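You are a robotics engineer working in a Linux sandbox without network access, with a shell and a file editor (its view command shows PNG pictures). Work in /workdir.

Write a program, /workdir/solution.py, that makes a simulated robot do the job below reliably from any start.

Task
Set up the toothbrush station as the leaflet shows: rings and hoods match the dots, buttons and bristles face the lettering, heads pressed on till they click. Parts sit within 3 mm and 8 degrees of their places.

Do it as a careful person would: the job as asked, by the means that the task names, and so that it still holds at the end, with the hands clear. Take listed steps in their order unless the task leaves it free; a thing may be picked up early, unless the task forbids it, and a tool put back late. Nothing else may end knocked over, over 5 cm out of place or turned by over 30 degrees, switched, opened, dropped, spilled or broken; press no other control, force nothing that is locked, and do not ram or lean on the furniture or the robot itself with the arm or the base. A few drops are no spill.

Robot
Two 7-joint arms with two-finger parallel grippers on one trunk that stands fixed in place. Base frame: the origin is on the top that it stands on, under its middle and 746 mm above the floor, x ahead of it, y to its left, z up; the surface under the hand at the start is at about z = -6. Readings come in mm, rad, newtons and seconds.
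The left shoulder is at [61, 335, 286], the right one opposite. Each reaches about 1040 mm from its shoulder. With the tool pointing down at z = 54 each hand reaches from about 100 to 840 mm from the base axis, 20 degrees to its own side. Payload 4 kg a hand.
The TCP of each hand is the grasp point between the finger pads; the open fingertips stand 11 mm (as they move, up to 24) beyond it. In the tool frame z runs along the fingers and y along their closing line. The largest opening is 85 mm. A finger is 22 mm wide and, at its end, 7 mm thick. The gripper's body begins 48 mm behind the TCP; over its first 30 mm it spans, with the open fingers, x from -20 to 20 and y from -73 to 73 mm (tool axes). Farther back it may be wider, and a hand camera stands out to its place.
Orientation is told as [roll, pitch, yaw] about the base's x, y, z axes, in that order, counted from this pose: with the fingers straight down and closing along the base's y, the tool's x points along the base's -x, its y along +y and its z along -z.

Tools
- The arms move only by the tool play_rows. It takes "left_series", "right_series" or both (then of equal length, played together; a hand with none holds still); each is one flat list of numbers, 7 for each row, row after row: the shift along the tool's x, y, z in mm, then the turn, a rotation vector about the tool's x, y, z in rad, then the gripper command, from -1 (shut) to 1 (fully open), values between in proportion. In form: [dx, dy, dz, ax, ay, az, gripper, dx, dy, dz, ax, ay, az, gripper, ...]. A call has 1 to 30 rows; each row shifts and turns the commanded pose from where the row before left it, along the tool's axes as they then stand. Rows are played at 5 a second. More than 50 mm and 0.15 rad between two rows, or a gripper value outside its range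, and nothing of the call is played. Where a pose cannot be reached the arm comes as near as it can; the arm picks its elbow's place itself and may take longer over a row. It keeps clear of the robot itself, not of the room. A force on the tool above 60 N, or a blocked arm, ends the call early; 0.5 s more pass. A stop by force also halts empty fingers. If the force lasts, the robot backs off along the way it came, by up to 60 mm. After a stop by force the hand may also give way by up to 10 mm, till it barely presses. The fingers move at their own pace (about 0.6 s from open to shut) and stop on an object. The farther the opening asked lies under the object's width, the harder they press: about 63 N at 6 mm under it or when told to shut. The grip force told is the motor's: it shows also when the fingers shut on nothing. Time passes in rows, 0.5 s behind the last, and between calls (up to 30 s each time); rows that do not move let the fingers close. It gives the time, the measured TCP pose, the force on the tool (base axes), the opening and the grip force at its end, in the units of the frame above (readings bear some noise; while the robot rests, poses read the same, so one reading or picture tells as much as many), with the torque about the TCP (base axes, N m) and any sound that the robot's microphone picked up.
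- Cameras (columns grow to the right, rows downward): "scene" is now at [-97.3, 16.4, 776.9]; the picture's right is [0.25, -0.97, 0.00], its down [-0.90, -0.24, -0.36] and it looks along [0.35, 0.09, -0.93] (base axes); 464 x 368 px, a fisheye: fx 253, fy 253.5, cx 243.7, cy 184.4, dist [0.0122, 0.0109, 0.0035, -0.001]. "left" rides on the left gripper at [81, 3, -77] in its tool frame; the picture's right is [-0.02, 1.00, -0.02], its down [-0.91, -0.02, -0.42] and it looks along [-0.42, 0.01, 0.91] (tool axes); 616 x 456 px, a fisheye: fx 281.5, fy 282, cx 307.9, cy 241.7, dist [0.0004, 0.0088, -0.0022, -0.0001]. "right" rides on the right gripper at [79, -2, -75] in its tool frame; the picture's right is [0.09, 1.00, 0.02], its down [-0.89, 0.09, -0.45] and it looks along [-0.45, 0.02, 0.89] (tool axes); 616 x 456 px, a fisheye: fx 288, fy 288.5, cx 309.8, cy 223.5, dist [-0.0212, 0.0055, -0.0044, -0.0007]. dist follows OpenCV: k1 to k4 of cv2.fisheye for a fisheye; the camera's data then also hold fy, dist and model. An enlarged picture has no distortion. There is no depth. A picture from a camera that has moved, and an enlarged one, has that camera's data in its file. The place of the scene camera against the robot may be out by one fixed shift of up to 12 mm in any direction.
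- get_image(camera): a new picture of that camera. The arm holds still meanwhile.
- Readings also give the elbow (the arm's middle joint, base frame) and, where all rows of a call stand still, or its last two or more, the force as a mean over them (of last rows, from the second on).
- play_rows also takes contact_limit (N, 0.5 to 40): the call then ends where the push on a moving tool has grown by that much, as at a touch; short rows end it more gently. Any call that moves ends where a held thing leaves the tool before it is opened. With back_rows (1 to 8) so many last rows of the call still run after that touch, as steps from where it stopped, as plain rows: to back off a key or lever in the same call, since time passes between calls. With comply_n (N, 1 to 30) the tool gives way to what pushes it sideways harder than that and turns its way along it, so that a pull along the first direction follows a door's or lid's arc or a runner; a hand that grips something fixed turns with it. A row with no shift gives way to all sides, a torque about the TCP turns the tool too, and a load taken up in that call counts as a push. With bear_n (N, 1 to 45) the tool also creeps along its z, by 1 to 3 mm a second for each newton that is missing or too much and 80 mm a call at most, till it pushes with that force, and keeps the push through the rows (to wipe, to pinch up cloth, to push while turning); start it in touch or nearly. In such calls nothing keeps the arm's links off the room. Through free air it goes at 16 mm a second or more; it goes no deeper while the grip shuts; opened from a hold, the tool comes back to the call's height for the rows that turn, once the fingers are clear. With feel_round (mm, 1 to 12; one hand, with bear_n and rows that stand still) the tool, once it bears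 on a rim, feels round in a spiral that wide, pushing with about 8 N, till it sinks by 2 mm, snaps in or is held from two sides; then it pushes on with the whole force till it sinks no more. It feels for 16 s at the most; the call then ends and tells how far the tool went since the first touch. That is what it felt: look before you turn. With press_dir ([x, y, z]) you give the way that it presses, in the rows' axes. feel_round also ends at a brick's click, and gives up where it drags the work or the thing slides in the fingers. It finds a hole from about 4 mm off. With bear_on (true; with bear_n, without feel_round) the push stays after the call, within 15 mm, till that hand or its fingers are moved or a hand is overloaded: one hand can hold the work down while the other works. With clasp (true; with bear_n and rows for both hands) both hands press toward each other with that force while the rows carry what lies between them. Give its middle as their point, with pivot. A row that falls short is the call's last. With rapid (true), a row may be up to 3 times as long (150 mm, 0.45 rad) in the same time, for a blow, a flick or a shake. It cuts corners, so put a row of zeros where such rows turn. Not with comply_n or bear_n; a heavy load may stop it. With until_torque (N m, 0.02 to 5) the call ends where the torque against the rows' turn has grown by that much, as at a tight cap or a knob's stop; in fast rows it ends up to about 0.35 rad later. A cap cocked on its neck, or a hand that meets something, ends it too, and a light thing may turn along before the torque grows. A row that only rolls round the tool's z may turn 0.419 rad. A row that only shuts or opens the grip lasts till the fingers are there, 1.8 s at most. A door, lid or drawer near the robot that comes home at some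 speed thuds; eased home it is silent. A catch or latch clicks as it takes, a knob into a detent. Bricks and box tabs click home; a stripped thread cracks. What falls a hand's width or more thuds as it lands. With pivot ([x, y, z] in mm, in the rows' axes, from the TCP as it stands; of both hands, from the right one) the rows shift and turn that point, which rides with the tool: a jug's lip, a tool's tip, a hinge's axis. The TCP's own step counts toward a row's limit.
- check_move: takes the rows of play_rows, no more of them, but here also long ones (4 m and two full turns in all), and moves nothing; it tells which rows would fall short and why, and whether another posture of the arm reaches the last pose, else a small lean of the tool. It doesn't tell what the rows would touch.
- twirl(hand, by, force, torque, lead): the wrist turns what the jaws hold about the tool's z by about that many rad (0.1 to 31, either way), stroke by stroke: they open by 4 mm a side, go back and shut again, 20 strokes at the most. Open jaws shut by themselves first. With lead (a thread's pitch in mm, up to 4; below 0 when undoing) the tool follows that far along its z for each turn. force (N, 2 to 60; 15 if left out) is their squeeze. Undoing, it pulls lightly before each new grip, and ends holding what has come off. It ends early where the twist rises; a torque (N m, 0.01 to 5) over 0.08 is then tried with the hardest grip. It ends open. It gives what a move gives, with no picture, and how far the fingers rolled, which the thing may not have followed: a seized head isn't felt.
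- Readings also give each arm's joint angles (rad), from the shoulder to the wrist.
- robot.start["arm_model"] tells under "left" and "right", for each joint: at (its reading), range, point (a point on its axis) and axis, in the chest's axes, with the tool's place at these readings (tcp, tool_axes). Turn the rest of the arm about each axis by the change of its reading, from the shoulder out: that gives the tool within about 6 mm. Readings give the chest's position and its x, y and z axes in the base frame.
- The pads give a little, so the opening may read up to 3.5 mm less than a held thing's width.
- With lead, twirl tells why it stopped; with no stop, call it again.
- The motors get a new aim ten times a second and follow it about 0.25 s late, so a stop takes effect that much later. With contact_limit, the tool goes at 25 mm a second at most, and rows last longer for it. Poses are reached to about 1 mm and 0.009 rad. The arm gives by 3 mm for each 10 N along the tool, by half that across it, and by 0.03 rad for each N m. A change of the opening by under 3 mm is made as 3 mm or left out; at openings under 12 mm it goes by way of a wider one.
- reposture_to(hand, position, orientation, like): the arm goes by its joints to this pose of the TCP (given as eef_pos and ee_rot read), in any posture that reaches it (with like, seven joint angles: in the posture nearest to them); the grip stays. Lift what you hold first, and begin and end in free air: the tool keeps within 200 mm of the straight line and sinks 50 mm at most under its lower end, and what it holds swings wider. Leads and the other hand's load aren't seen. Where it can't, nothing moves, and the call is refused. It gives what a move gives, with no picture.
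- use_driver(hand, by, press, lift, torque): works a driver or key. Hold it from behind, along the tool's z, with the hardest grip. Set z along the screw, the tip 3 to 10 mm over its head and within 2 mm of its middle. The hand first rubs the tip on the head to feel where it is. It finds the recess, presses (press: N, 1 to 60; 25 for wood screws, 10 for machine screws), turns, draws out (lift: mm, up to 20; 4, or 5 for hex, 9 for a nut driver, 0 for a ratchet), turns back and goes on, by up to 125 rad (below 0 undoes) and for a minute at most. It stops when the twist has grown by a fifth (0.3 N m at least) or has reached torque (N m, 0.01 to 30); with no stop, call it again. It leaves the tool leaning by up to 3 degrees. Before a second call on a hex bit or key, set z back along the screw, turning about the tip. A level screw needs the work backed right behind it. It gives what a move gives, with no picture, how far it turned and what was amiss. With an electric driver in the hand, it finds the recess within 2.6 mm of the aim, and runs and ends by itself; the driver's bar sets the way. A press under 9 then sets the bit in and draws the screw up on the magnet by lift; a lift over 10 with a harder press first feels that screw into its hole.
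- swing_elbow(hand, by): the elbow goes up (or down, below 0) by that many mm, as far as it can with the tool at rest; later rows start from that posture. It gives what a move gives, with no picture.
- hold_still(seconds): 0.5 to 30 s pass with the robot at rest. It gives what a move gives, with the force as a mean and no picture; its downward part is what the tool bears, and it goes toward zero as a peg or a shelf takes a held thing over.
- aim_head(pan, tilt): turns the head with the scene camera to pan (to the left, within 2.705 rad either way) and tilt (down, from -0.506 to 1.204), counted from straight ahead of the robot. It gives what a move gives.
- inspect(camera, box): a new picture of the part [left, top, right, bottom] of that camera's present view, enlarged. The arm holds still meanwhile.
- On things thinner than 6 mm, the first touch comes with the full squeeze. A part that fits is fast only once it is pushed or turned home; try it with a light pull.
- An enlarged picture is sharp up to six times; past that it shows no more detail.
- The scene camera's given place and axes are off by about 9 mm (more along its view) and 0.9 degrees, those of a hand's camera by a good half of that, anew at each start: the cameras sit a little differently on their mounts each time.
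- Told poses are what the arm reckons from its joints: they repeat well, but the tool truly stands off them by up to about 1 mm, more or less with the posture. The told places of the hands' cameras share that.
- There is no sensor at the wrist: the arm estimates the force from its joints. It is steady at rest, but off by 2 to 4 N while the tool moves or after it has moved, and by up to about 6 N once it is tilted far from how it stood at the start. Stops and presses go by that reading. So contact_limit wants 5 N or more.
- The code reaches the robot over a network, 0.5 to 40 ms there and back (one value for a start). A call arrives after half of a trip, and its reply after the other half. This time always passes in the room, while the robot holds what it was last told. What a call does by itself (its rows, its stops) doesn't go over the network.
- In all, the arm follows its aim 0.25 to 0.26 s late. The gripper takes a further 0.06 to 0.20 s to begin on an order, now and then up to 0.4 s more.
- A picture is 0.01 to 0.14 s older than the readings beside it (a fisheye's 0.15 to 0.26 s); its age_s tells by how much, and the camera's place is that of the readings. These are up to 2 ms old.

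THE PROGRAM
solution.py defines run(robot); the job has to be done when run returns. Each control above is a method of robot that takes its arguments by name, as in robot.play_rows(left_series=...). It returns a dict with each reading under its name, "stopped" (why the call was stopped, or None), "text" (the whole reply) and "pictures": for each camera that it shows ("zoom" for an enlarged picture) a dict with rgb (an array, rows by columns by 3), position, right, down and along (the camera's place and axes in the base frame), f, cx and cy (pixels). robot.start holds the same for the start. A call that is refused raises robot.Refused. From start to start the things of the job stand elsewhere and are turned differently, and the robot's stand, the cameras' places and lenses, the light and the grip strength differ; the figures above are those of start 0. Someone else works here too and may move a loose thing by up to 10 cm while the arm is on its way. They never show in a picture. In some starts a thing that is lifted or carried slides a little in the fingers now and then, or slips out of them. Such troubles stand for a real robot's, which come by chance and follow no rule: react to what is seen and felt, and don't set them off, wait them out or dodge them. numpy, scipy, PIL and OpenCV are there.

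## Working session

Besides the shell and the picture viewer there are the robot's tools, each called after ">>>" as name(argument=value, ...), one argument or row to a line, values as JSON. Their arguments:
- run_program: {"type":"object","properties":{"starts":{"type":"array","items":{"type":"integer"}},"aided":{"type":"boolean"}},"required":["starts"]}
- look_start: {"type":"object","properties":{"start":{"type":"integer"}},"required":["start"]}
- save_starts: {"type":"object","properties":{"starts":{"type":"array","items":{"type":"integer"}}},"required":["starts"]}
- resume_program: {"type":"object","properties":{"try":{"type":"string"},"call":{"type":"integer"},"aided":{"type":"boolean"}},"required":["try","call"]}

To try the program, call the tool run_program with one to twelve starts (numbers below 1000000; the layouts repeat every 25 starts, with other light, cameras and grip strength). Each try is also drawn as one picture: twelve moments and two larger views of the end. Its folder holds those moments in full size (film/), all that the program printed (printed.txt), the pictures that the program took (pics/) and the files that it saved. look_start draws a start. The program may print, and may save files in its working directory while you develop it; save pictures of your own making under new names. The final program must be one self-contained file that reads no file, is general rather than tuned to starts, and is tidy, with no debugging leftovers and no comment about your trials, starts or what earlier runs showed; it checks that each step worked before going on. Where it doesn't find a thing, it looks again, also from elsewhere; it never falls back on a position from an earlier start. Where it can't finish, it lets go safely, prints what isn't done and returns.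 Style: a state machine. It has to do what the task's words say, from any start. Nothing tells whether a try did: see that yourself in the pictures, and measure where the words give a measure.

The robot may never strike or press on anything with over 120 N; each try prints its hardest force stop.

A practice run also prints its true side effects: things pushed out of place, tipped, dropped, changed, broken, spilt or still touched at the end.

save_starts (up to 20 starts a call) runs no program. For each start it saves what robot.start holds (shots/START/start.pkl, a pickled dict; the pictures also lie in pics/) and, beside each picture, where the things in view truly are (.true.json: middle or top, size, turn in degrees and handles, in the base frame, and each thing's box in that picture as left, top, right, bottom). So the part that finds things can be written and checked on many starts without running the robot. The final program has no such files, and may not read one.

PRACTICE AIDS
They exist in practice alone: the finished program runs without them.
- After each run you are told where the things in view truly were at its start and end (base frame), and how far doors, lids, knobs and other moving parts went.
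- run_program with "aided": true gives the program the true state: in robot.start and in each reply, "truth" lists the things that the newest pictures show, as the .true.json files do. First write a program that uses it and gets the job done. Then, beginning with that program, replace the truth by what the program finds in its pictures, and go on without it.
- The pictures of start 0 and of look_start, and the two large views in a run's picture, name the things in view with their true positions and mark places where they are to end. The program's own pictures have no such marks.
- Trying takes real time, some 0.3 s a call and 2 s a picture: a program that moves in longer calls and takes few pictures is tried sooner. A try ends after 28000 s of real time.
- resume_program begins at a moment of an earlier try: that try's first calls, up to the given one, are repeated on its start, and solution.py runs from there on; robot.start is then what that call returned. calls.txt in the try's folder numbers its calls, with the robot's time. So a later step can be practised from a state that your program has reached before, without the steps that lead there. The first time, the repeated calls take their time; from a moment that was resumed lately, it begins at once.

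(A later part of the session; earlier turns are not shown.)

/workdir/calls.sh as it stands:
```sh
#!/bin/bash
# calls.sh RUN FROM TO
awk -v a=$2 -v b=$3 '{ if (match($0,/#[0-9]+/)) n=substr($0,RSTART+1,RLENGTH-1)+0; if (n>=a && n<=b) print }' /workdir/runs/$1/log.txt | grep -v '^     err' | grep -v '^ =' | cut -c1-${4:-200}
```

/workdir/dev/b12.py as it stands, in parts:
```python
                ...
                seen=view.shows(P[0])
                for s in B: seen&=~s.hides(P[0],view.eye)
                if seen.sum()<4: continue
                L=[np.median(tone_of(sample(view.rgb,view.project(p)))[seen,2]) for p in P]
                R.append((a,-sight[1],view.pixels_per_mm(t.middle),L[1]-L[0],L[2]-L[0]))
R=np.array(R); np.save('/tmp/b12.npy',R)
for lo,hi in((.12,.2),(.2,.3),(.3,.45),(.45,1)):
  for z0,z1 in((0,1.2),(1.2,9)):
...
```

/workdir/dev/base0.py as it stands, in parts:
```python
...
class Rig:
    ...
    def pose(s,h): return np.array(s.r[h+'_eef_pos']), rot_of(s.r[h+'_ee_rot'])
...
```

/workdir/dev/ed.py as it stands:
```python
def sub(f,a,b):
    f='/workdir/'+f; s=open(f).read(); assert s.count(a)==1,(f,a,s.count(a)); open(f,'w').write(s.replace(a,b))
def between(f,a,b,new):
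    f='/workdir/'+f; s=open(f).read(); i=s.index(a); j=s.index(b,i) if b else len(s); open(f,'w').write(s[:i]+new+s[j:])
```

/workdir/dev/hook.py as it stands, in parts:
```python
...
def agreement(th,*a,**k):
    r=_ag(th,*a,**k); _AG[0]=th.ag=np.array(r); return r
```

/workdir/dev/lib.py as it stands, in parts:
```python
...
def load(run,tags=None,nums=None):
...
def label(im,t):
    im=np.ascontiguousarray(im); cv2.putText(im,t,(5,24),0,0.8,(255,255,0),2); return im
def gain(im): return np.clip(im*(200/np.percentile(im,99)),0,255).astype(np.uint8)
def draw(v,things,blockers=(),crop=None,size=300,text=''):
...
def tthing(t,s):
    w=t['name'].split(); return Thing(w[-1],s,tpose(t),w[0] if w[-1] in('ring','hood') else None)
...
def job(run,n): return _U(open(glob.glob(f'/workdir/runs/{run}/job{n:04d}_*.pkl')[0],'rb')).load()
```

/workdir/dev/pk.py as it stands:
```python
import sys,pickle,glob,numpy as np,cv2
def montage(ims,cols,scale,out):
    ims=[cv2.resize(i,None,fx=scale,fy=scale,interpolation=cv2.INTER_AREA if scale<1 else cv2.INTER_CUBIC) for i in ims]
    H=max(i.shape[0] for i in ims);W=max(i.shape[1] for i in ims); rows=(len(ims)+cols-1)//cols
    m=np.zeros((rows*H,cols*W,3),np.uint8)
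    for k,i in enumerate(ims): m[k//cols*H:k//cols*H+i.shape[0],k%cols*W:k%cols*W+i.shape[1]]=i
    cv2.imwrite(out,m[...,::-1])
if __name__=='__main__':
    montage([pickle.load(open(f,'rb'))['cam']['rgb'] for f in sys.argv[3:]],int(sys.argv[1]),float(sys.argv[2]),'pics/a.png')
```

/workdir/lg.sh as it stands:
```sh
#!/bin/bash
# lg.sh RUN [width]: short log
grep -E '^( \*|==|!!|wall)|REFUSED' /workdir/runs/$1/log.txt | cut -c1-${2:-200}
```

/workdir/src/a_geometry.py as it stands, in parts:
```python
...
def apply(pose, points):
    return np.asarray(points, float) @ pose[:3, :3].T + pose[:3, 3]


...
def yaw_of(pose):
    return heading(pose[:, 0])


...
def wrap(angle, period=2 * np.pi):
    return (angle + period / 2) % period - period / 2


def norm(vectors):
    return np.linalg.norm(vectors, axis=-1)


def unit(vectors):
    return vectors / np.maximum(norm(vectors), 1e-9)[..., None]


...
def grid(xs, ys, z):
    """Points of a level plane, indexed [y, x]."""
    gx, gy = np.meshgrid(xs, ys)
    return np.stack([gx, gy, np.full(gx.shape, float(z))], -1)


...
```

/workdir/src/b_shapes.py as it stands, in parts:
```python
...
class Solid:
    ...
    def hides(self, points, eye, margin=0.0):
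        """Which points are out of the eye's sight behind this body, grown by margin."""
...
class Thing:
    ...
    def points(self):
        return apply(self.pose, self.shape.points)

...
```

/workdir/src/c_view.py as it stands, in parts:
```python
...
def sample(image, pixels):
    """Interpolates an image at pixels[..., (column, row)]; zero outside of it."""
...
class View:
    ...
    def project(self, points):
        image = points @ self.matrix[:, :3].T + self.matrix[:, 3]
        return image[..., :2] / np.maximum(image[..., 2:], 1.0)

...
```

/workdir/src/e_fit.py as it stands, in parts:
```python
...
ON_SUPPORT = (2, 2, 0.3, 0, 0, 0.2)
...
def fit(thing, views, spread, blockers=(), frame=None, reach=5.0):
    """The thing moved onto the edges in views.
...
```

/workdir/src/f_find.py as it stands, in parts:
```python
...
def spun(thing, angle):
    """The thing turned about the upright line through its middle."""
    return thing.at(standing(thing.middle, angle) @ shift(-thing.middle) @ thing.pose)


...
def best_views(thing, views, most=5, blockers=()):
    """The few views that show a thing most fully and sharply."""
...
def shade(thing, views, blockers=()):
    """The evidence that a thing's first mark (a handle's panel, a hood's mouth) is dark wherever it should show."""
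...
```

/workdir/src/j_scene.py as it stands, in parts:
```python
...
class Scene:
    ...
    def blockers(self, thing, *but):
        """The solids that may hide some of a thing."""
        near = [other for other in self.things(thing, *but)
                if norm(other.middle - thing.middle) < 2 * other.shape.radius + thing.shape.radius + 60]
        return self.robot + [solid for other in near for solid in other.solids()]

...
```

```bash
cd /workdir && for s in 25 27 28 30 32 33 34; do echo "## $s"; grep -E '!!|^wall|REFUSED' runs/030_start$s/log.txt | cut -c1-170 | awk '{k=$1$2$3$4; if(k!=p) print; p=k}' | head -22; done
```

```text
## 25
!! approach -> CHOOSE #261 handle []
== #590 head DETOUR !! right cost 5.8 tilt 0.00 0.00 w 16.0 30 grasp [ 0.   -4.73 78.1 ] (401.6 -318.2 4.5 | -50.1° lean 0.0°) cpu 0.4
!! EXC carry #730 Halted ['heard: thud', 'stopped in row 19 (right hand): the held thing left the tool; the commanded pose is now the measured one']
!! recover -> SEARCH #732 red hood ['red hood']
wall 1000.3496739864349 cpu 95.483111268
## 27
== #445 head DETOUR !! right cost 3.6 tilt 0.25 0.25 w 11.1 25 grasp [ 0.    3.29 73.93] (249.2 -387.4 0.7 | -86.7° lean 0.0°) cpu 0.9
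== #463 head DETOUR !! right cost 3.3 tilt 0.25 0.25 w 11.1 25 grasp [ 0.    3.29 73.93] (270.7 -433.5 0.7 | -95.6° lean 0.0°) cpu 0.7
== #481 head DETOUR !! right cost 3.4 tilt 0.25 0.25 w 11.1 25 grasp [ 0.   -3.29 73.93] (221.1 -484.8 0.6 | 95.7° lean 0.0°) cpu 0.7
!! verify -> SEARCH #497 head ['head']
== #625 head DETOUR !! right cost 14.4 tilt 0.75 0.75 w 15.0 29 grasp [-20.05  -3.61  51.33] (358.6 -405.3 -1.1 | 7.1° lean 92.1°) cpu 0.1
== #641 head DETOUR !! right cost 14.3 tilt 0.75 0.75 w 15.0 29 grasp [-19.86  -3.64  51.36] (124.5 -102.3 -1.0 | 18.0° lean 91.9°) cpu 0.1
== #657 head DETOUR !! right cost 14.3 tilt 0.75 0.75 w 15.0 29 grasp [-19.82  -3.64  51.37] (125.1 -181.7 -0.9 | 17.6° lean 91.9°) cpu 0.1
== #673 head DETOUR !! right cost 14.3 tilt 0.75 0.75 w 15.0 29 grasp [-19.83  -3.64  51.37] (143.3 -90.0 -1.0 | -12.4° lean 91.9°) cpu 0.1
wall 969.3349652290344 cpu 97.784213042
## 28
!! approach -> SEARCH #120 tray ['tray']
   REFUSED reposture_to it found no way there; nothing moved
!! EXC approach #136 Halted ['left hand out of reach, approached as far as the arm can: row 1 (row 1: the arm would meet the other arm; short by 21.0 mm and 0.035 rad)']
!! EXC approach #137 Halted ['left hand out of reach, approached as far as the arm can: row 5 (row 5: the arm would meet the other arm; short by 22.0 mm and 0.105 rad)']
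!! EXC approach #138 Halted ['left hand out of reach, approached as far as the arm can: row 1 (row 1: the arm would meet the other arm; short by 30.0 mm and 0.122 rad)']
!! EXC approach #139 Halted ['left hand out of reach, approached as far as the arm can: row 1 (row 1: the arm would meet the other arm; short by 25.0 mm and 0.122 rad)']
!! EXC approach #140 Halted ['left hand out of reach, approached as far as the arm can: row 1 (row 1: the arm would meet the other arm; short by 30.0 mm and 0.122 rad)']
!! EXC approach #141 Halted ['left hand out of reach, approached as far as the arm can: row 1 (row 1: the arm would meet the other arm; short by 25.0 mm and 0.122 rad)']
!! EXC approach #142 Halted ['left hand out of reach, approached as far as the arm can: row 1 (row 1: the arm would meet the other arm; short by 30.0 mm and 0.122 rad)']
!! EXC approach #143 Halted ['left hand out of reach, approached as far as the arm can: row 1 (row 1: the arm would meet the other arm; short by 25.0 mm and 0.122 rad)']
!! EXC approach #144 Halted ['left hand out of reach, approached as far as the arm can: row 1 (row 1: the arm would meet the other arm; short by 30.0 mm and 0.122 rad)']
   REFUSED reposture_to it found no way there; nothing moved
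!! EXC lift #356 Halted ['stopped in row 4 (left hand): the held thing left the tool; the commanded pose is now the measured one']
!! recover -> SEARCH #358 handle ['handle']
== #568 head DETOUR !! right cost 8.1 tilt 0.25 0.25 w 14.4 28 grasp [ 3.29 -4.27 71.42] (274.2 -387.9 7.6 | -93.1° lean 0.0°) cpu 0.4
!! verify -> INSPECT #639 head []
!! approach -> CHOOSE #708 red hood []
== #708 red hood DETOUR !! right cost 12.5 tilt 0.79 0.78 w 17.9 25 grasp [-0.   -9.41  2.57] (125.4 -416.8 25.0 | 17.5° lean 180.0°) cpu 0.2
!! approach -> CHOOSE #712 red hood []
wall 915.3601129055023 cpu 92.94760413
## 30
!! EXC carry #609 Halted ['heard: thud', 'stopped in row 21 (right hand): the held thing left the tool; the commanded pose is now the measured one']
!! recover -> SEARCH #611 green hood ['green hood']
!! EXC carry #658 Halted ['heard: thud', 'stopped in row 7 (right hand): the held thing left the tool; the commanded pose is now the measured one']
!! recover -> SEARCH #660 red hood ['red hood']
== #691 green hood DETOUR !! right cost 13.1 tilt 0.79 0.78 w 21.3 35 grasp [-9.33  0.    3.14] (299.5 -288.8 31.4 | 35.0° lean 180.0°) cpu 0.3
== #709 green hood DETOUR !! right cost 13.4 tilt 0.78 0.78 w 21.3 35 grasp [-15.69   0.     6.86] (106.1 160.8 2.8 | -177.3° lean 90.2°) cpu 0.3
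== #725 green hood DETOUR !! right cost 13.4 tilt 0.78 0.78 w 21.3 35 grasp [-15.7    0.     6.86] (427.9 -151.9 2.9 | -61.0° lean 90.2°) cpu 0.3
!! EXC carry #736 Halted ["right hand out of reach, approached as far as the arm can: row 29 (row 29: the arm would meet the robot's body; short by 12.0 mm and 0.052 rad)
== #745 green hood DETOUR !! right cost 13.4 tilt 0.78 0.78 w 21.3 35 grasp [-15.7    0.     6.86] (104.2 159.9 2.9 | 179.0° lean 90.2°) cpu 0.3
!! verify -> SEARCH #762 green hood ['green hood']
wall 1001.9155051708221 cpu 93.103460062
## 32
!! verify -> INSPECT #384 handle []
 * inspect handle BAD !! [0.4  0.19 0.69] -8.8° lean 0.5° [0.87 0.93]  TRUTH-err [ 1.3  0.5 -0.8] 0.0° tilt 0
!! verify -> INSPECT #438 handle []
!! EXC carry #594 Halted ['heard: thud', 'stopped (right hand): the held thing left the tool; the commanded pose is now the measured one']
!! recover -> SEARCH #596 head ['head']
== #637 head DETOUR !! right cost 16.5 tilt 0.75 0.75 w 15.1 29 grasp [20.01 -3.65 51.79] (343.1 -350.7 9.5 | -129.4° lean 92.1°) cpu 0.3
== #653 blue hood DETOUR !! right cost 5.8 tilt 0.80 0.80 w 18.8 33 grasp [ 0.    9.47 25.79] (169.2 -376.4 -8.8 | 171.4° lean 0.0°) cpu 0.1
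== #669 head DETOUR !! right cost 14.6 tilt 0.75 0.75 w 15.1 29 grasp [19.89 -3.66 51.81] (164.9 -477.1 -0.3 | 160.4° lean 92.0°) cpu 0.1
== #686 head DETOUR !! right cost 14.6 tilt 0.75 0.75 w 15.1 29 grasp [19.85 -3.67 51.82] (81.1 115.9 -0.5 | 70.9° lean 91.9°) cpu 0.2
== #703 head DETOUR !! right cost 14.6 tilt 0.75 0.75 w 15.1 29 grasp [19.88 -3.66 51.82] (166.4 -477.3 -0.3 | 161.2° lean 92.0°) cpu 0.1
== #768 red hood DETOUR !! right cost 4.4 tilt 0.50 0.50 w 18.8 33 grasp [ 0.    6.33 28.18] (486.7 -282.3 -8.8 | 21.2° lean 0.0°) cpu 0.3
wall 995.1935255527496 cpu 99.214278281
## 33
!! insert -> AIM #127 tray []
!! EXC press #506 Halted ['heard: snap', 'stops so far: 1, the hardest at 60 N', 'stopped in row 1 (right hand): the force on the tool passed its limit at 60 N (the readi
wall 918.431449174881 cpu 86.216685828
## 34
!! EXC carry #108 Halted ['heard: thud', 'stopped in row 6 (right hand): the held thing left the tool; the commanded pose is now the measured one']
!! recover -> SEARCH #110 timer ['timer']
!! EXC carry #407 Halted ['heard: thud', 'stopped (left hand): the held thing left the tool; the commanded pose is now the measured one']
!! recover -> SEARCH #409 handle ['handle']
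!! insert -> AIM #616 green hood []
wall 884.5835869312286 cpu 98.156818067
```

```bash
cd /workdir && ./calls.sh 030_start27 488 497 210; echo; ./calls.sh 030_start33 498 508 190;  echo; ./lg.sh 029_start31 200 | grep 'red hood' | tail -n 16; ./calls.sh 030_start34 409 430 10 | head -1; grep -A40 '>> SEARCH #409' runs/030_start34/log.txt | grep -E ' = handle|missing'
```

```text
   #488 824.2 play 1  r [225.1, -485.1, 74.7] [-0.004, -0.249, -2.99] F [0.5, -0.1, 2.3] Tz 0.16 o 11.6 34.5 q [-0.5, 0.4, 0.1, 2.4, 0.2, 0.6, 0.5]  
>> LIFT #488
   #489 825.5 play 4  r [224.8, -484.3, 105.0] [-0.004, -0.249, -2.99] F [0.2, -0.9, -1.9] Tz 0.13 o 11.6 34.8 q [-0.5, 0.3, 0.1, 2.3, 0.2, 0.7, 0.5]  
>> CARRY #489
   #490 828.5 play 12  r [359.7, -378.7, 174.3] [-0.002, -0.248, -2.096] F [0.5, -1.7, 1.9] Tz 0.05 o 11.6 34.9 q [-0.1, 0.3, -0.2, 2.1, 0.3, 1.0, 0.8]  
>> AIM #490
   #491 830.2 play 6  r [359.7, -378.8, 108.5] [-0.002, -0.248, -2.091] F [-0.4, -0.9, 1.8] Tz 0.15 o 11.6 34.8 q [-0.1, 0.4, -0.2, 2.2, 0.4, 0.8, 0.6]  
   look #492 AIM head
 * aim head foot [ 7.03 -0.82  4.  ] rot [0.57 4.88 0.45] [0.8 0.9]  goal [0. 0. 0.]
>> INSERT #492
   #493 831.7 play 3  r [361.0, -378.1, 108.2] [0.014, -0.335, -2.086] F [-0.5, -0.4, 0.5] Tz 0.1 o 11.6 34.8 q [-0.0, 0.5, -0.2, 2.1, 0.5, 0.8, 0.5]  
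   #494 834.5 play 10 {'contact_limit': 8} r [360.0, -378.2, 65.6] [0.005, -0.337, -2.084] F [1.7, -1.0, 1.8] Tz 0.02 o 11.6 35.1 q [0.0, 0.6, -0.1, 2.2, 0.5, 0.7, 0.5] stopped in row 10 (right hand): the force
 * insert head [-0.93  0.01 -4.7 ] RELEASE clicks 0
>> RELEASE #494
   #495 835.4 play 1  r [361.1, -378.3, 65.4] [0.005, -0.337, -2.084] F [1.0, -0.8, 1.2] Tz 0.04 o 19.6 0.0 q [0.0, 0.6, -0.1, 2.2, 0.5, 0.7, 0.5]  
   #496 836.9 play 5  r [361.0, -378.9, 103.4] [0.005, -0.337, -2.084] F [0.0, -1.1, -0.4] Tz 0.07 o 19.6 0.0 q [-0.0, 0.5, -0.2, 2.1, 0.5, 0.8, 0.5]  
>> VERIFY #496
   look #497 VERIFY head
 * track head False [0. 0. 0.] 0.0° [0.31 0.38] 
!! verify -> SEARCH #497 head ['head']
>> SEARCH #497

   #498 804.0 play 1  r [345.3, -83.0, 214.4] [-0.004, -0.009, -3.061] F [-1.1, -0.4, 9.6] Tz -0.04 o 11.1 54.2 q [0.6, 0.3, -0.2, 1.9, 0.0, 1.0, -0.7]  
   #499 804.7 play 1  r [345.3, -82.9, 213.6] [-0.004, -0.007, -3.061] F [-1.2, -0.5, 14.0] Tz -0.05 o 11.1 54.0 q [0.6, 0.3, -0.2, 1.9, 0.0, 1.0, -0.7]  
   #500 805.4 play 1  r [345.6, -82.5, 213.2] [-0.005, -0.007, -3.061] F [-1.2, -1.3, 18.2] Tz -0.05 o 11.1 53.8 q [0.6, 0.3, -0.2, 1.9, 0.0, 1.0, -0.7]  
   #501 806.1 play 1  r [346.1, -81.8, 212.9] [-0.005, -0.007, -3.061] F [-1.5, -1.3, 20.4] Tz -0.06 o 11.1 53.9 q [0.6, 0.3, -0.2, 1.9, 0.0, 1.0, -0.7]  
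   #502 806.8 play 1  r [346.3, -81.9, 212.5] [-0.006, -0.005, -3.061] F [-2.2, -2.1, 24.4] Tz -0.11 o 11.1 54.2 q [0.6, 0.3, -0.2, 1.9, 0.0, 1.0, -0.7]  
   #503 807.5 play 1  r [346.5, -81.5, 212.4] [-0.003, -0.009, -3.061] F [-2.9, -2.0, 28.5] Tz -0.2 o 11.1 53.5 q [0.6, 0.3, -0.2, 1.9, 0.0, 1.0, -0.7]  
   #504 808.2 play 1  r [346.7, -81.0, 212.0] [-0.003, -0.007, -3.061] F [-3.6, -2.0, 32.5] Tz -0.15 o 11.1 53.8 q [0.6, 0.3, -0.2, 1.9, 0.0, 1.0, -0.7]  
   #505 808.9 play 1  r [347.0, -80.6, 211.8] [-0.003, -0.007, -3.061] F [-3.6, -2.2, 35.1] Tz -0.15 o 11.1 53.3 q [0.6, 0.3, -0.2, 1.9, 0.0, 1.0, -0.7]  
   #506 809.8 play 1  r [346.1, -81.9, 206.2] [0.002, -0.016, -3.061] F [-0.3, -1.2, -0.1] Tz -0.03 o 11.1 53.6 q [0.6, 0.3, -0.2, 1.9, 0.1, 1.0, -0.7] stopped in row 1 (right hand): the for
!! EXC press #506 Halted ['heard: snap', 'stops so far: 1, the hardest at 60 N', 'stopped in row 1 (right hand): the force on the tool passed its limit at 60 N (the readings are from after t
>> RECOVER #506
   #507 810.5 play 1  r [346.0, -82.0, 206.2] [0.002, -0.014, -3.063] F [-0.2, -1.2, -0.6] Tz -0.04 o 11.1 54.1 q [0.6, 0.3, -0.2, 1.9, 0.1, 1.0, -0.7]  ['stops so far: 1, the hardest at 60 
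>> CARRY #507
   #508 811.8 play 4  r [344.2, -83.1, 251.2] [0.0, -0.012, -3.063] F [-0.7, 0.1, -2.7] Tz 0.03 o 11.1 53.7 q [0.6, 0.2, -0.2, 1.8, 0.0, 1.1, -0.7]  ['stops so far: 1, the hardest at 60 N']
>> AIM #508

 * aim red hood foot [0.24 0.45 0.02] rot [-0.27  0.12 -0.29] [0.8  0.78]  TRUTH-err [-3.9  0.7 -2.1] -0.3° tilt 10 goal [-0.36  0.11  0.03]
 * insert red hood [-0.14 -1.1  24.54] AIM clicks 0
!! insert -> AIM #796 red hood []
 * aim red hood foot [ 0.27 -0.08 -0.03] rot [-0.05  0.58 -0.08] [0.82 0.79]  TRUTH-err [-3.5  0.4 -1.3] -0.3° tilt 10 goal [ 0.92 -0.21  0.03]
 * insert red hood [-0.13 -1.08 24.62] AIM clicks 0
!! insert -> AIM #800 red hood []
 * aim red hood foot [-0.67 -0.04 -0.03] rot [ 0.04 -0.54  0.09] [0.85 0.78]  TRUTH-err [-4.   0.4 -1.8] -0.5° tilt 10 goal [-2.15  0.36  0.03]
 * insert red hood [ 0.06 -0.27 24.73] AIM clicks 0
!! insert -> AIM #804 red hood []
 * aim red hood foot [ 0.45 -0.05 -0.04] rot [-0.01  0.85  0.12] [0.87 0.76]  TRUTH-err [-4.5  0.8 -1.4] -0.6° tilt 10 goal [ 2.17 -0.58  0.03]
 * insert red hood [-0.47 -0.59 24.46] AIM clicks 0
!! insert -> AIM #808 red hood []
 * aim red hood foot [ 0.4  -0.07  0.03] rot [0.   0.31 0.07] [0.83 0.77]  TRUTH-err [-4.2  0.4 -1.7] -0.7° tilt 9 goal [-3.51  0.54  0.03]
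 * insert red hood [-0.94  0.52  9.31] RELEASE clicks 0
 * track red hood True [ 1.04 -0.69  0.09] -0.9° [0.87 0.79]  TRUTH-err [-0.5  0.2  0.3] -0.4° tilt 1
 * inspect red hood OK [-1.15  0.11  0.  ] 0.4° lean 0.0° [0.83 0.96]  TRUTH-err [0.4 0.3 0.2] 0.9° tilt 1
   #409 65
 = handle (339.7 -69.0 2.6 | -86.7° lean 0.1°) 1.008  TRUTH-err [ 0.5 -0.  -0.2] -0.7° tilt 0
 = handle (332.0 31.0 3.0 | -86.5° lean 0.1°) 1.008  TRUTH-err [-0.1 -1.   0.1] -0.5° tilt 0
 = handle (335.2 -18.5 2.9 | -86.5° lean 0.0°) 1.008  TRUTH-err [0.2 0.5 0. ] -0.5° tilt 0
```

```bash
cd /workdir/dev && python - <<'E'
from lib import *
ims=[label(gain(v.raw),f'{v.number} {v.tag}') for r,n in(('030_start27',range(490,498)),('029_start31',range(186,216)),('029_start31',range(788,796))) for v in load(r,None,n)]
print(len(ims)); montage(ims,5,0.36,'/workdir/pics/a.png')
E
```

```text
12
```

View /workdir/pics/a.png

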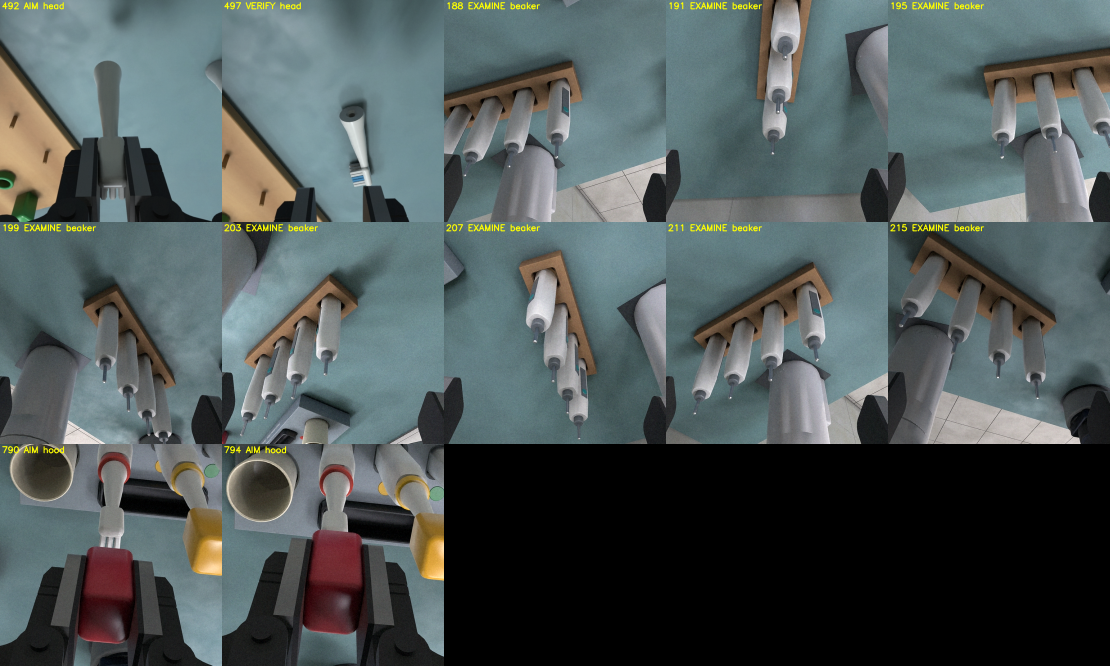

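```bash
cd /workdir/dev && cat > t16.py <<'E'
from lib import *
run='029_start31'
print([f.split('/')[-1] for f in sorted(glob.glob(f'/workdir/runs/{run}/job0[12]*'))][8:24])
V=load(run,['EXAMINE'],range(225)); print([v.number for v in V])
j=job(run,199); sc=j.scene; T=V[-1].truth+V[0].truth; ims=[]
for h in [p for p in sc.parts if p.kind=='handle']:
    t=min([tthing(t,h.scale) for t in T if 'handle' in t['name']],key=lambda t:norm(t.middle-h.middle)); B=sc.blockers(h)
    print('facing',[round(float(unit(t.middle-v.eye)@t.pose[:3,1]),2) for v in V])
    for ws in(V,V[4:6]):
        O=[fit(spun(h,k*np.pi/6),ws,ON_SUPPORT,B) for k in range(12)]
        A=np.array([agreement(o,ws,B)[0] for o in O]); E=np.degrees(wrap(np.array([yaw_of(o.pose) for o in O])-yaw_of(t.pose))); S=np.array([shade(o,ws,B) for o in O])
        print('  ',[(round(E[k]),round(S[k],2).item(),round(A[k],3).item()) for k in np.argsort(-(S+4*A))[:4]], 'true',[(round(E[k]),round(S[k],2).item(),round(A[k],3).item()) for k in np.argsort(abs(E))[:1]])
E
python t16.py; cd ..; grep -A70 '>> SEARCH #409' runs/030_start34/log.txt | grep -E ' = handle|missing|>>'; python - <<'E'
import pickle,glob
s=pickle.load(open(glob.glob('/workdir/shots/*/start.pkl')[0],'rb')); m=s['arm_model']['right']; print(m['range']); import numpy as np; p=np.array(m['point']); print(np.linalg.norm(np.diff([p[1],p[3],p[5],m['tcp']],axis=0),axis=1))
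E
```

```text
['job0169_INSERT.pkl', 'job0174_INSPECT.pkl', 'job0181_CHOOSE.pkl', 'job0181_EXAMINE.pkl', 'job0188_EXAMINE.pkl', 'job0203_EXAMINE.pkl', 'job0219_EXAMINE.pkl', 'job0223_APPROACH.pkl', 'job0245_EXAMINE.pkl', 'job0255_APPROACH.pkl', 'job0269_EXAMINE.pkl', 'job0277_APPROACH.pkl', 'job0292_EXAMINE.pkl']
[184, 188, 191, 195, 199, 203, 207, 211, 215, 219, 223]
>> SEARCH #409
 = handle (339.7 -69.0 2.6 | -86.7° lean 0.1°) 1.008  TRUTH-err [ 0.5 -0.  -0.2] -0.7° tilt 0
 = handle (332.0 31.0 3.0 | -86.5° lean 0.1°) 1.008  TRUTH-err [-0.1 -1.   0.1] -0.5° tilt 0
 = handle (335.2 -18.5 2.9 | -86.5° lean 0.0°) 1.008  TRUTH-err [0.2 0.5 0. ] -0.5° tilt 0
 = handle (393.2 269.5 5.5 | -50.5° lean 90.0°) 1.008  TRUTH-err [ 0.8  0.2 -0.5] 0.5° tilt 90
>> CHOOSE #425
>> EXAMINE #425
>> CHOOSE #433
>> INSPECT #433
[[-3.05433, 3.05433], [-2.19911, 2.19911], [-3.05433, 3.05433], [0.03491, 2.53073], [-3.05433, 3.05433], [-2.04204, 2.04204], [-3.05433, 3.05433]]
[420.84672982 314.40529576 309.50008078]Traceback (most recent call last):
  File "/workdir/dev/t16.py", line 5, in <module>
    j=job(run,199); sc=j.scene; T=V[-1].truth+V[0].truth; ims=[]
  File "/workdir/dev/lib.py", line 60, in job
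    def job(run,n): return _U(open(glob.glob(f'/workdir/runs/{run}/job{n:04d}_*.pkl')[0],'rb')).load()
                                   ~~~~~~~~~~~~~~~~~~~~~~~~~~~~~~~~~~~~~~~~~~~~~~~~~~^^^
IndexError: list index out of range
```

```bash
cd /workdir/dev && sed -i 's/job(run,199)/job(run,203)/; s/V\[4:6\]/V[5:9]/' t16.py && python t16.py
```

```text
['job0169_INSERT.pkl', 'job0174_INSPECT.pkl', 'job0181_CHOOSE.pkl', 'job0181_EXAMINE.pkl', 'job0188_EXAMINE.pkl', 'job0203_EXAMINE.pkl', 'job0219_EXAMINE.pkl', 'job0223_APPROACH.pkl', 'job0245_EXAMINE.pkl', 'job0255_APPROACH.pkl', 'job0269_EXAMINE.pkl', 'job0277_APPROACH.pkl', 'job0292_EXAMINE.pkl']
[184, 188, 191, 195, 199, 203, 207, 211, 215, 219, 223]
facing [0.49, 0.47, 0.12, 0.01, -0.48, -0.77, 0.23, 0.43, -0.12, -0.64, -0.08]
   [(1, 1.49, 0.619), (0, 1.52, 0.61), (-176, -0.07, 0.545), (112, -0.58, 0.563)] true [(0, 1.52, 0.61)]
   [(1, 0.59, 0.66), (0, 0.61, 0.644), (-177, -0.03, 0.58), (-173, -0.23, 0.585)] true [(0, 0.61, 0.644)]
facing [0.42, -0.09, 0.29, -0.42, -0.54, 0.08, 0.53, -0.04, -0.44, 0.01, 0.59]
   [(0, 0.77, 0.533), (-1, 0.78, 0.531), (1, 0.43, 0.531), (-67, -0.59, 0.498)] true [(0, 0.77, 0.533)]
   [(-2, 0.29, 0.495), (1, 0.3, 0.488), (2, -0.07, 0.484), (-120, -0.35, 0.495)] true [(1, 0.3, 0.488)]
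facing [-0.1, -0.57, -0.08, -0.54, -0.19, 0.4, 0.13, -0.52, -0.45, 0.24, 0.33]
   [(-1, 0.19, 0.592), (0, 0.19, 0.588), (-45, 0.28, 0.539), (-62, -0.7, 0.549)] true [(0, 0.19, 0.588)]
   [(73, 0.1, 0.528), (0, -0.1, 0.558), (1, -0.07, 0.54), (-43, -0.35, 0.509)] true [(0, -0.1, 0.558)]
facing [0.1, -0.42, 0.04, -0.58, -0.39, 0.26, 0.28, -0.38, -0.54, 0.11, 0.42]
   [(4, 0.97, 0.502), (-1, 0.75, 0.486), (-1, 0.76, 0.479), (-47, -0.7, 0.421)] true [(-1, 0.76, 0.479)]
   [(-2, 0.18, 0.527), (-1, 0.2, 0.477), (102, -0.33, 0.492), (17, -0.35, 0.474)] true [(-1, 0.2, 0.477)]
```

```bash
cd /workdir/dev && cat > t17.py <<'E'
from lib import *
run='029_start31'
V=load(run,['EXAMINE'],range(225)); j=job(run,203); sc=j.scene; T=V[-1].truth+V[0].truth; ims=[]
h=[p for p in sc.parts if p.kind=='handle'][2]
t=min([tthing(t,h.scale) for t in T if 'handle' in t['name']],key=lambda t:norm(t.middle-h.middle)); B=sc.blockers(h)
for a in(0,-0.78):
  for v in V:
    g=spun(t,a)
    if unit(g.middle-v.eye)@g.pose[:3,1]>0.2:
        g=fit(g,[v],(1,1,.5,0,0,0),B,reach=3); ims.append(draw(v,[g],B,g.points(),300,'%d %.2f %s'%(v.number,shade(spun(t,a),[v],B),g.middle-t.middle)))
montage(ims,4,1,'/workdir/pics/a.png')
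E
python t17.py
```

```text
(no output)
```

View /workdir/pics/a.png

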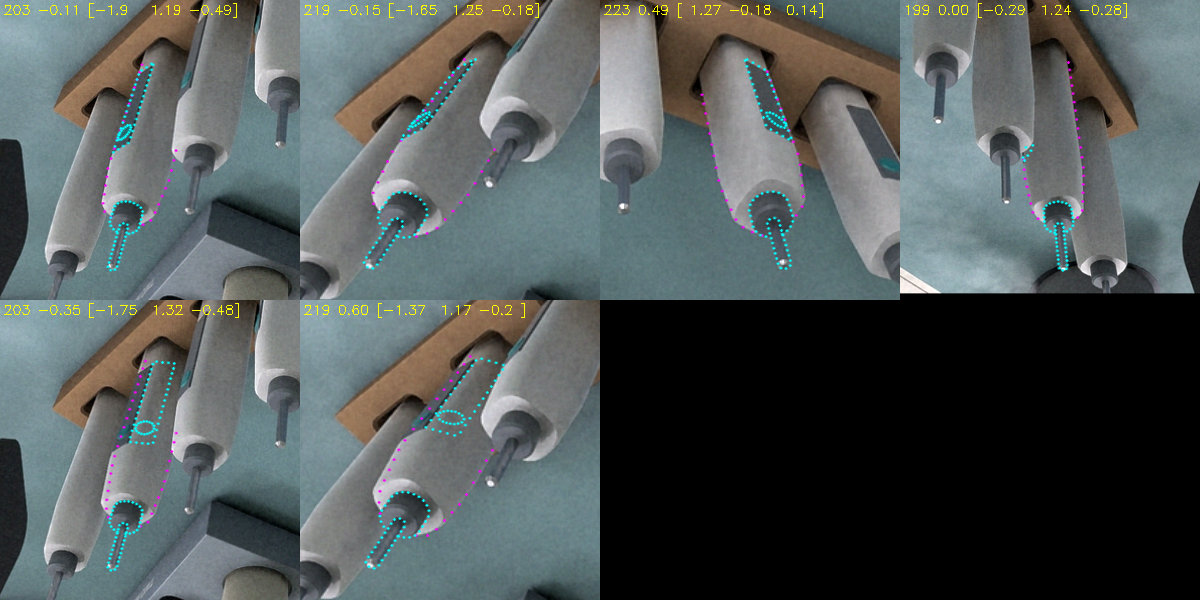

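```bash
cd /workdir/dev && python - <<'E'
from ed import *
sub('dev/b12.py',"seen&=~s.hides(P[0],view.eye)","seen&=~s.hides(P[0],view.eye,1)&~s.hides(P[1],view.eye,2)")
sub('dev/b12.py',"[seen,2]) for p in P]","[seen],0) for p in P]")
sub('dev/b12.py',"L[1]-L[0],L[2]-L[0]","*(L[1]-L[0]),*(L[2]-L[0])")
between('dev/b12.py','for lo,hi',None,'')
E
python b12.py | grep -v ^025; python - <<'E'
import numpy as np
np.set_printoptions(precision=2,suppress=True)
R=np.load('/tmp/b12.npy'); t=R[:,0]==0
for name,w in(('light',(0,0,1)),('red',(1,0,0)),('blue',(0,-1,0)),('r-b',(1,-1,0)),('mix',(2,-2,1)),('mix3',(3,-3,1))):
    d=R[:,3:6]@w; print(name,'true',np.percentile(d[t],[0,3,10,50,100]),'false',np.percentile(d[~t],[10,50,90,97,99,100]))
E
```

```text
light true [-2.25  0.21  0.26  0.52  1.03] false [-0.53 -0.04  0.15  0.26  0.31  0.36]
red true [-0.08 -0.04 -0.02  0.04  0.11] false [-0.05 -0.01  0.03  0.05  0.07  0.13]
blue true [-0.06 -0.02 -0.    0.03  0.09] false [-0.05 -0.    0.03  0.04  0.05  0.08]
r-b true [-0.13 -0.04 -0.02  0.07  0.18] false [-0.1  -0.01  0.05  0.08  0.11  0.14]
mix true [-2.17  0.07  0.27  0.66  1.13] false [-0.65 -0.05  0.14  0.25  0.33  0.41]
mix3 true [-2.14 -0.03  0.27  0.75  1.25] false [-0.73 -0.05  0.15  0.27  0.41  0.51]
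```

```bash
cd /workdir/dev && cat > t18.py <<'E'
from lib import *
ims=[]
for s in(25,27,30,32,33,34):
    run=f'030_start{s}'; n=min(int(f.split('job')[-1][:4]) for f in glob.glob(f'/workdir/runs/{run}/job*')); sc=job(run,n).scene; b=sc.props['board']
    V=load(run,['SURVEY']); v=best_views(b,V,1)[0]
    P=apply(b.pose,grid(np.arange(-140,140,.7),np.arange(100,-100,-.7),10)); ims.append(label(gain(sample(v.raw,v.project(P))),'%d %s'%(s,(b.scale*(110,75,1)).round()[:2])))
montage(ims,3,1,'/workdir/pics/a.png')
E
python t18.py
```

```text
(no output)
```

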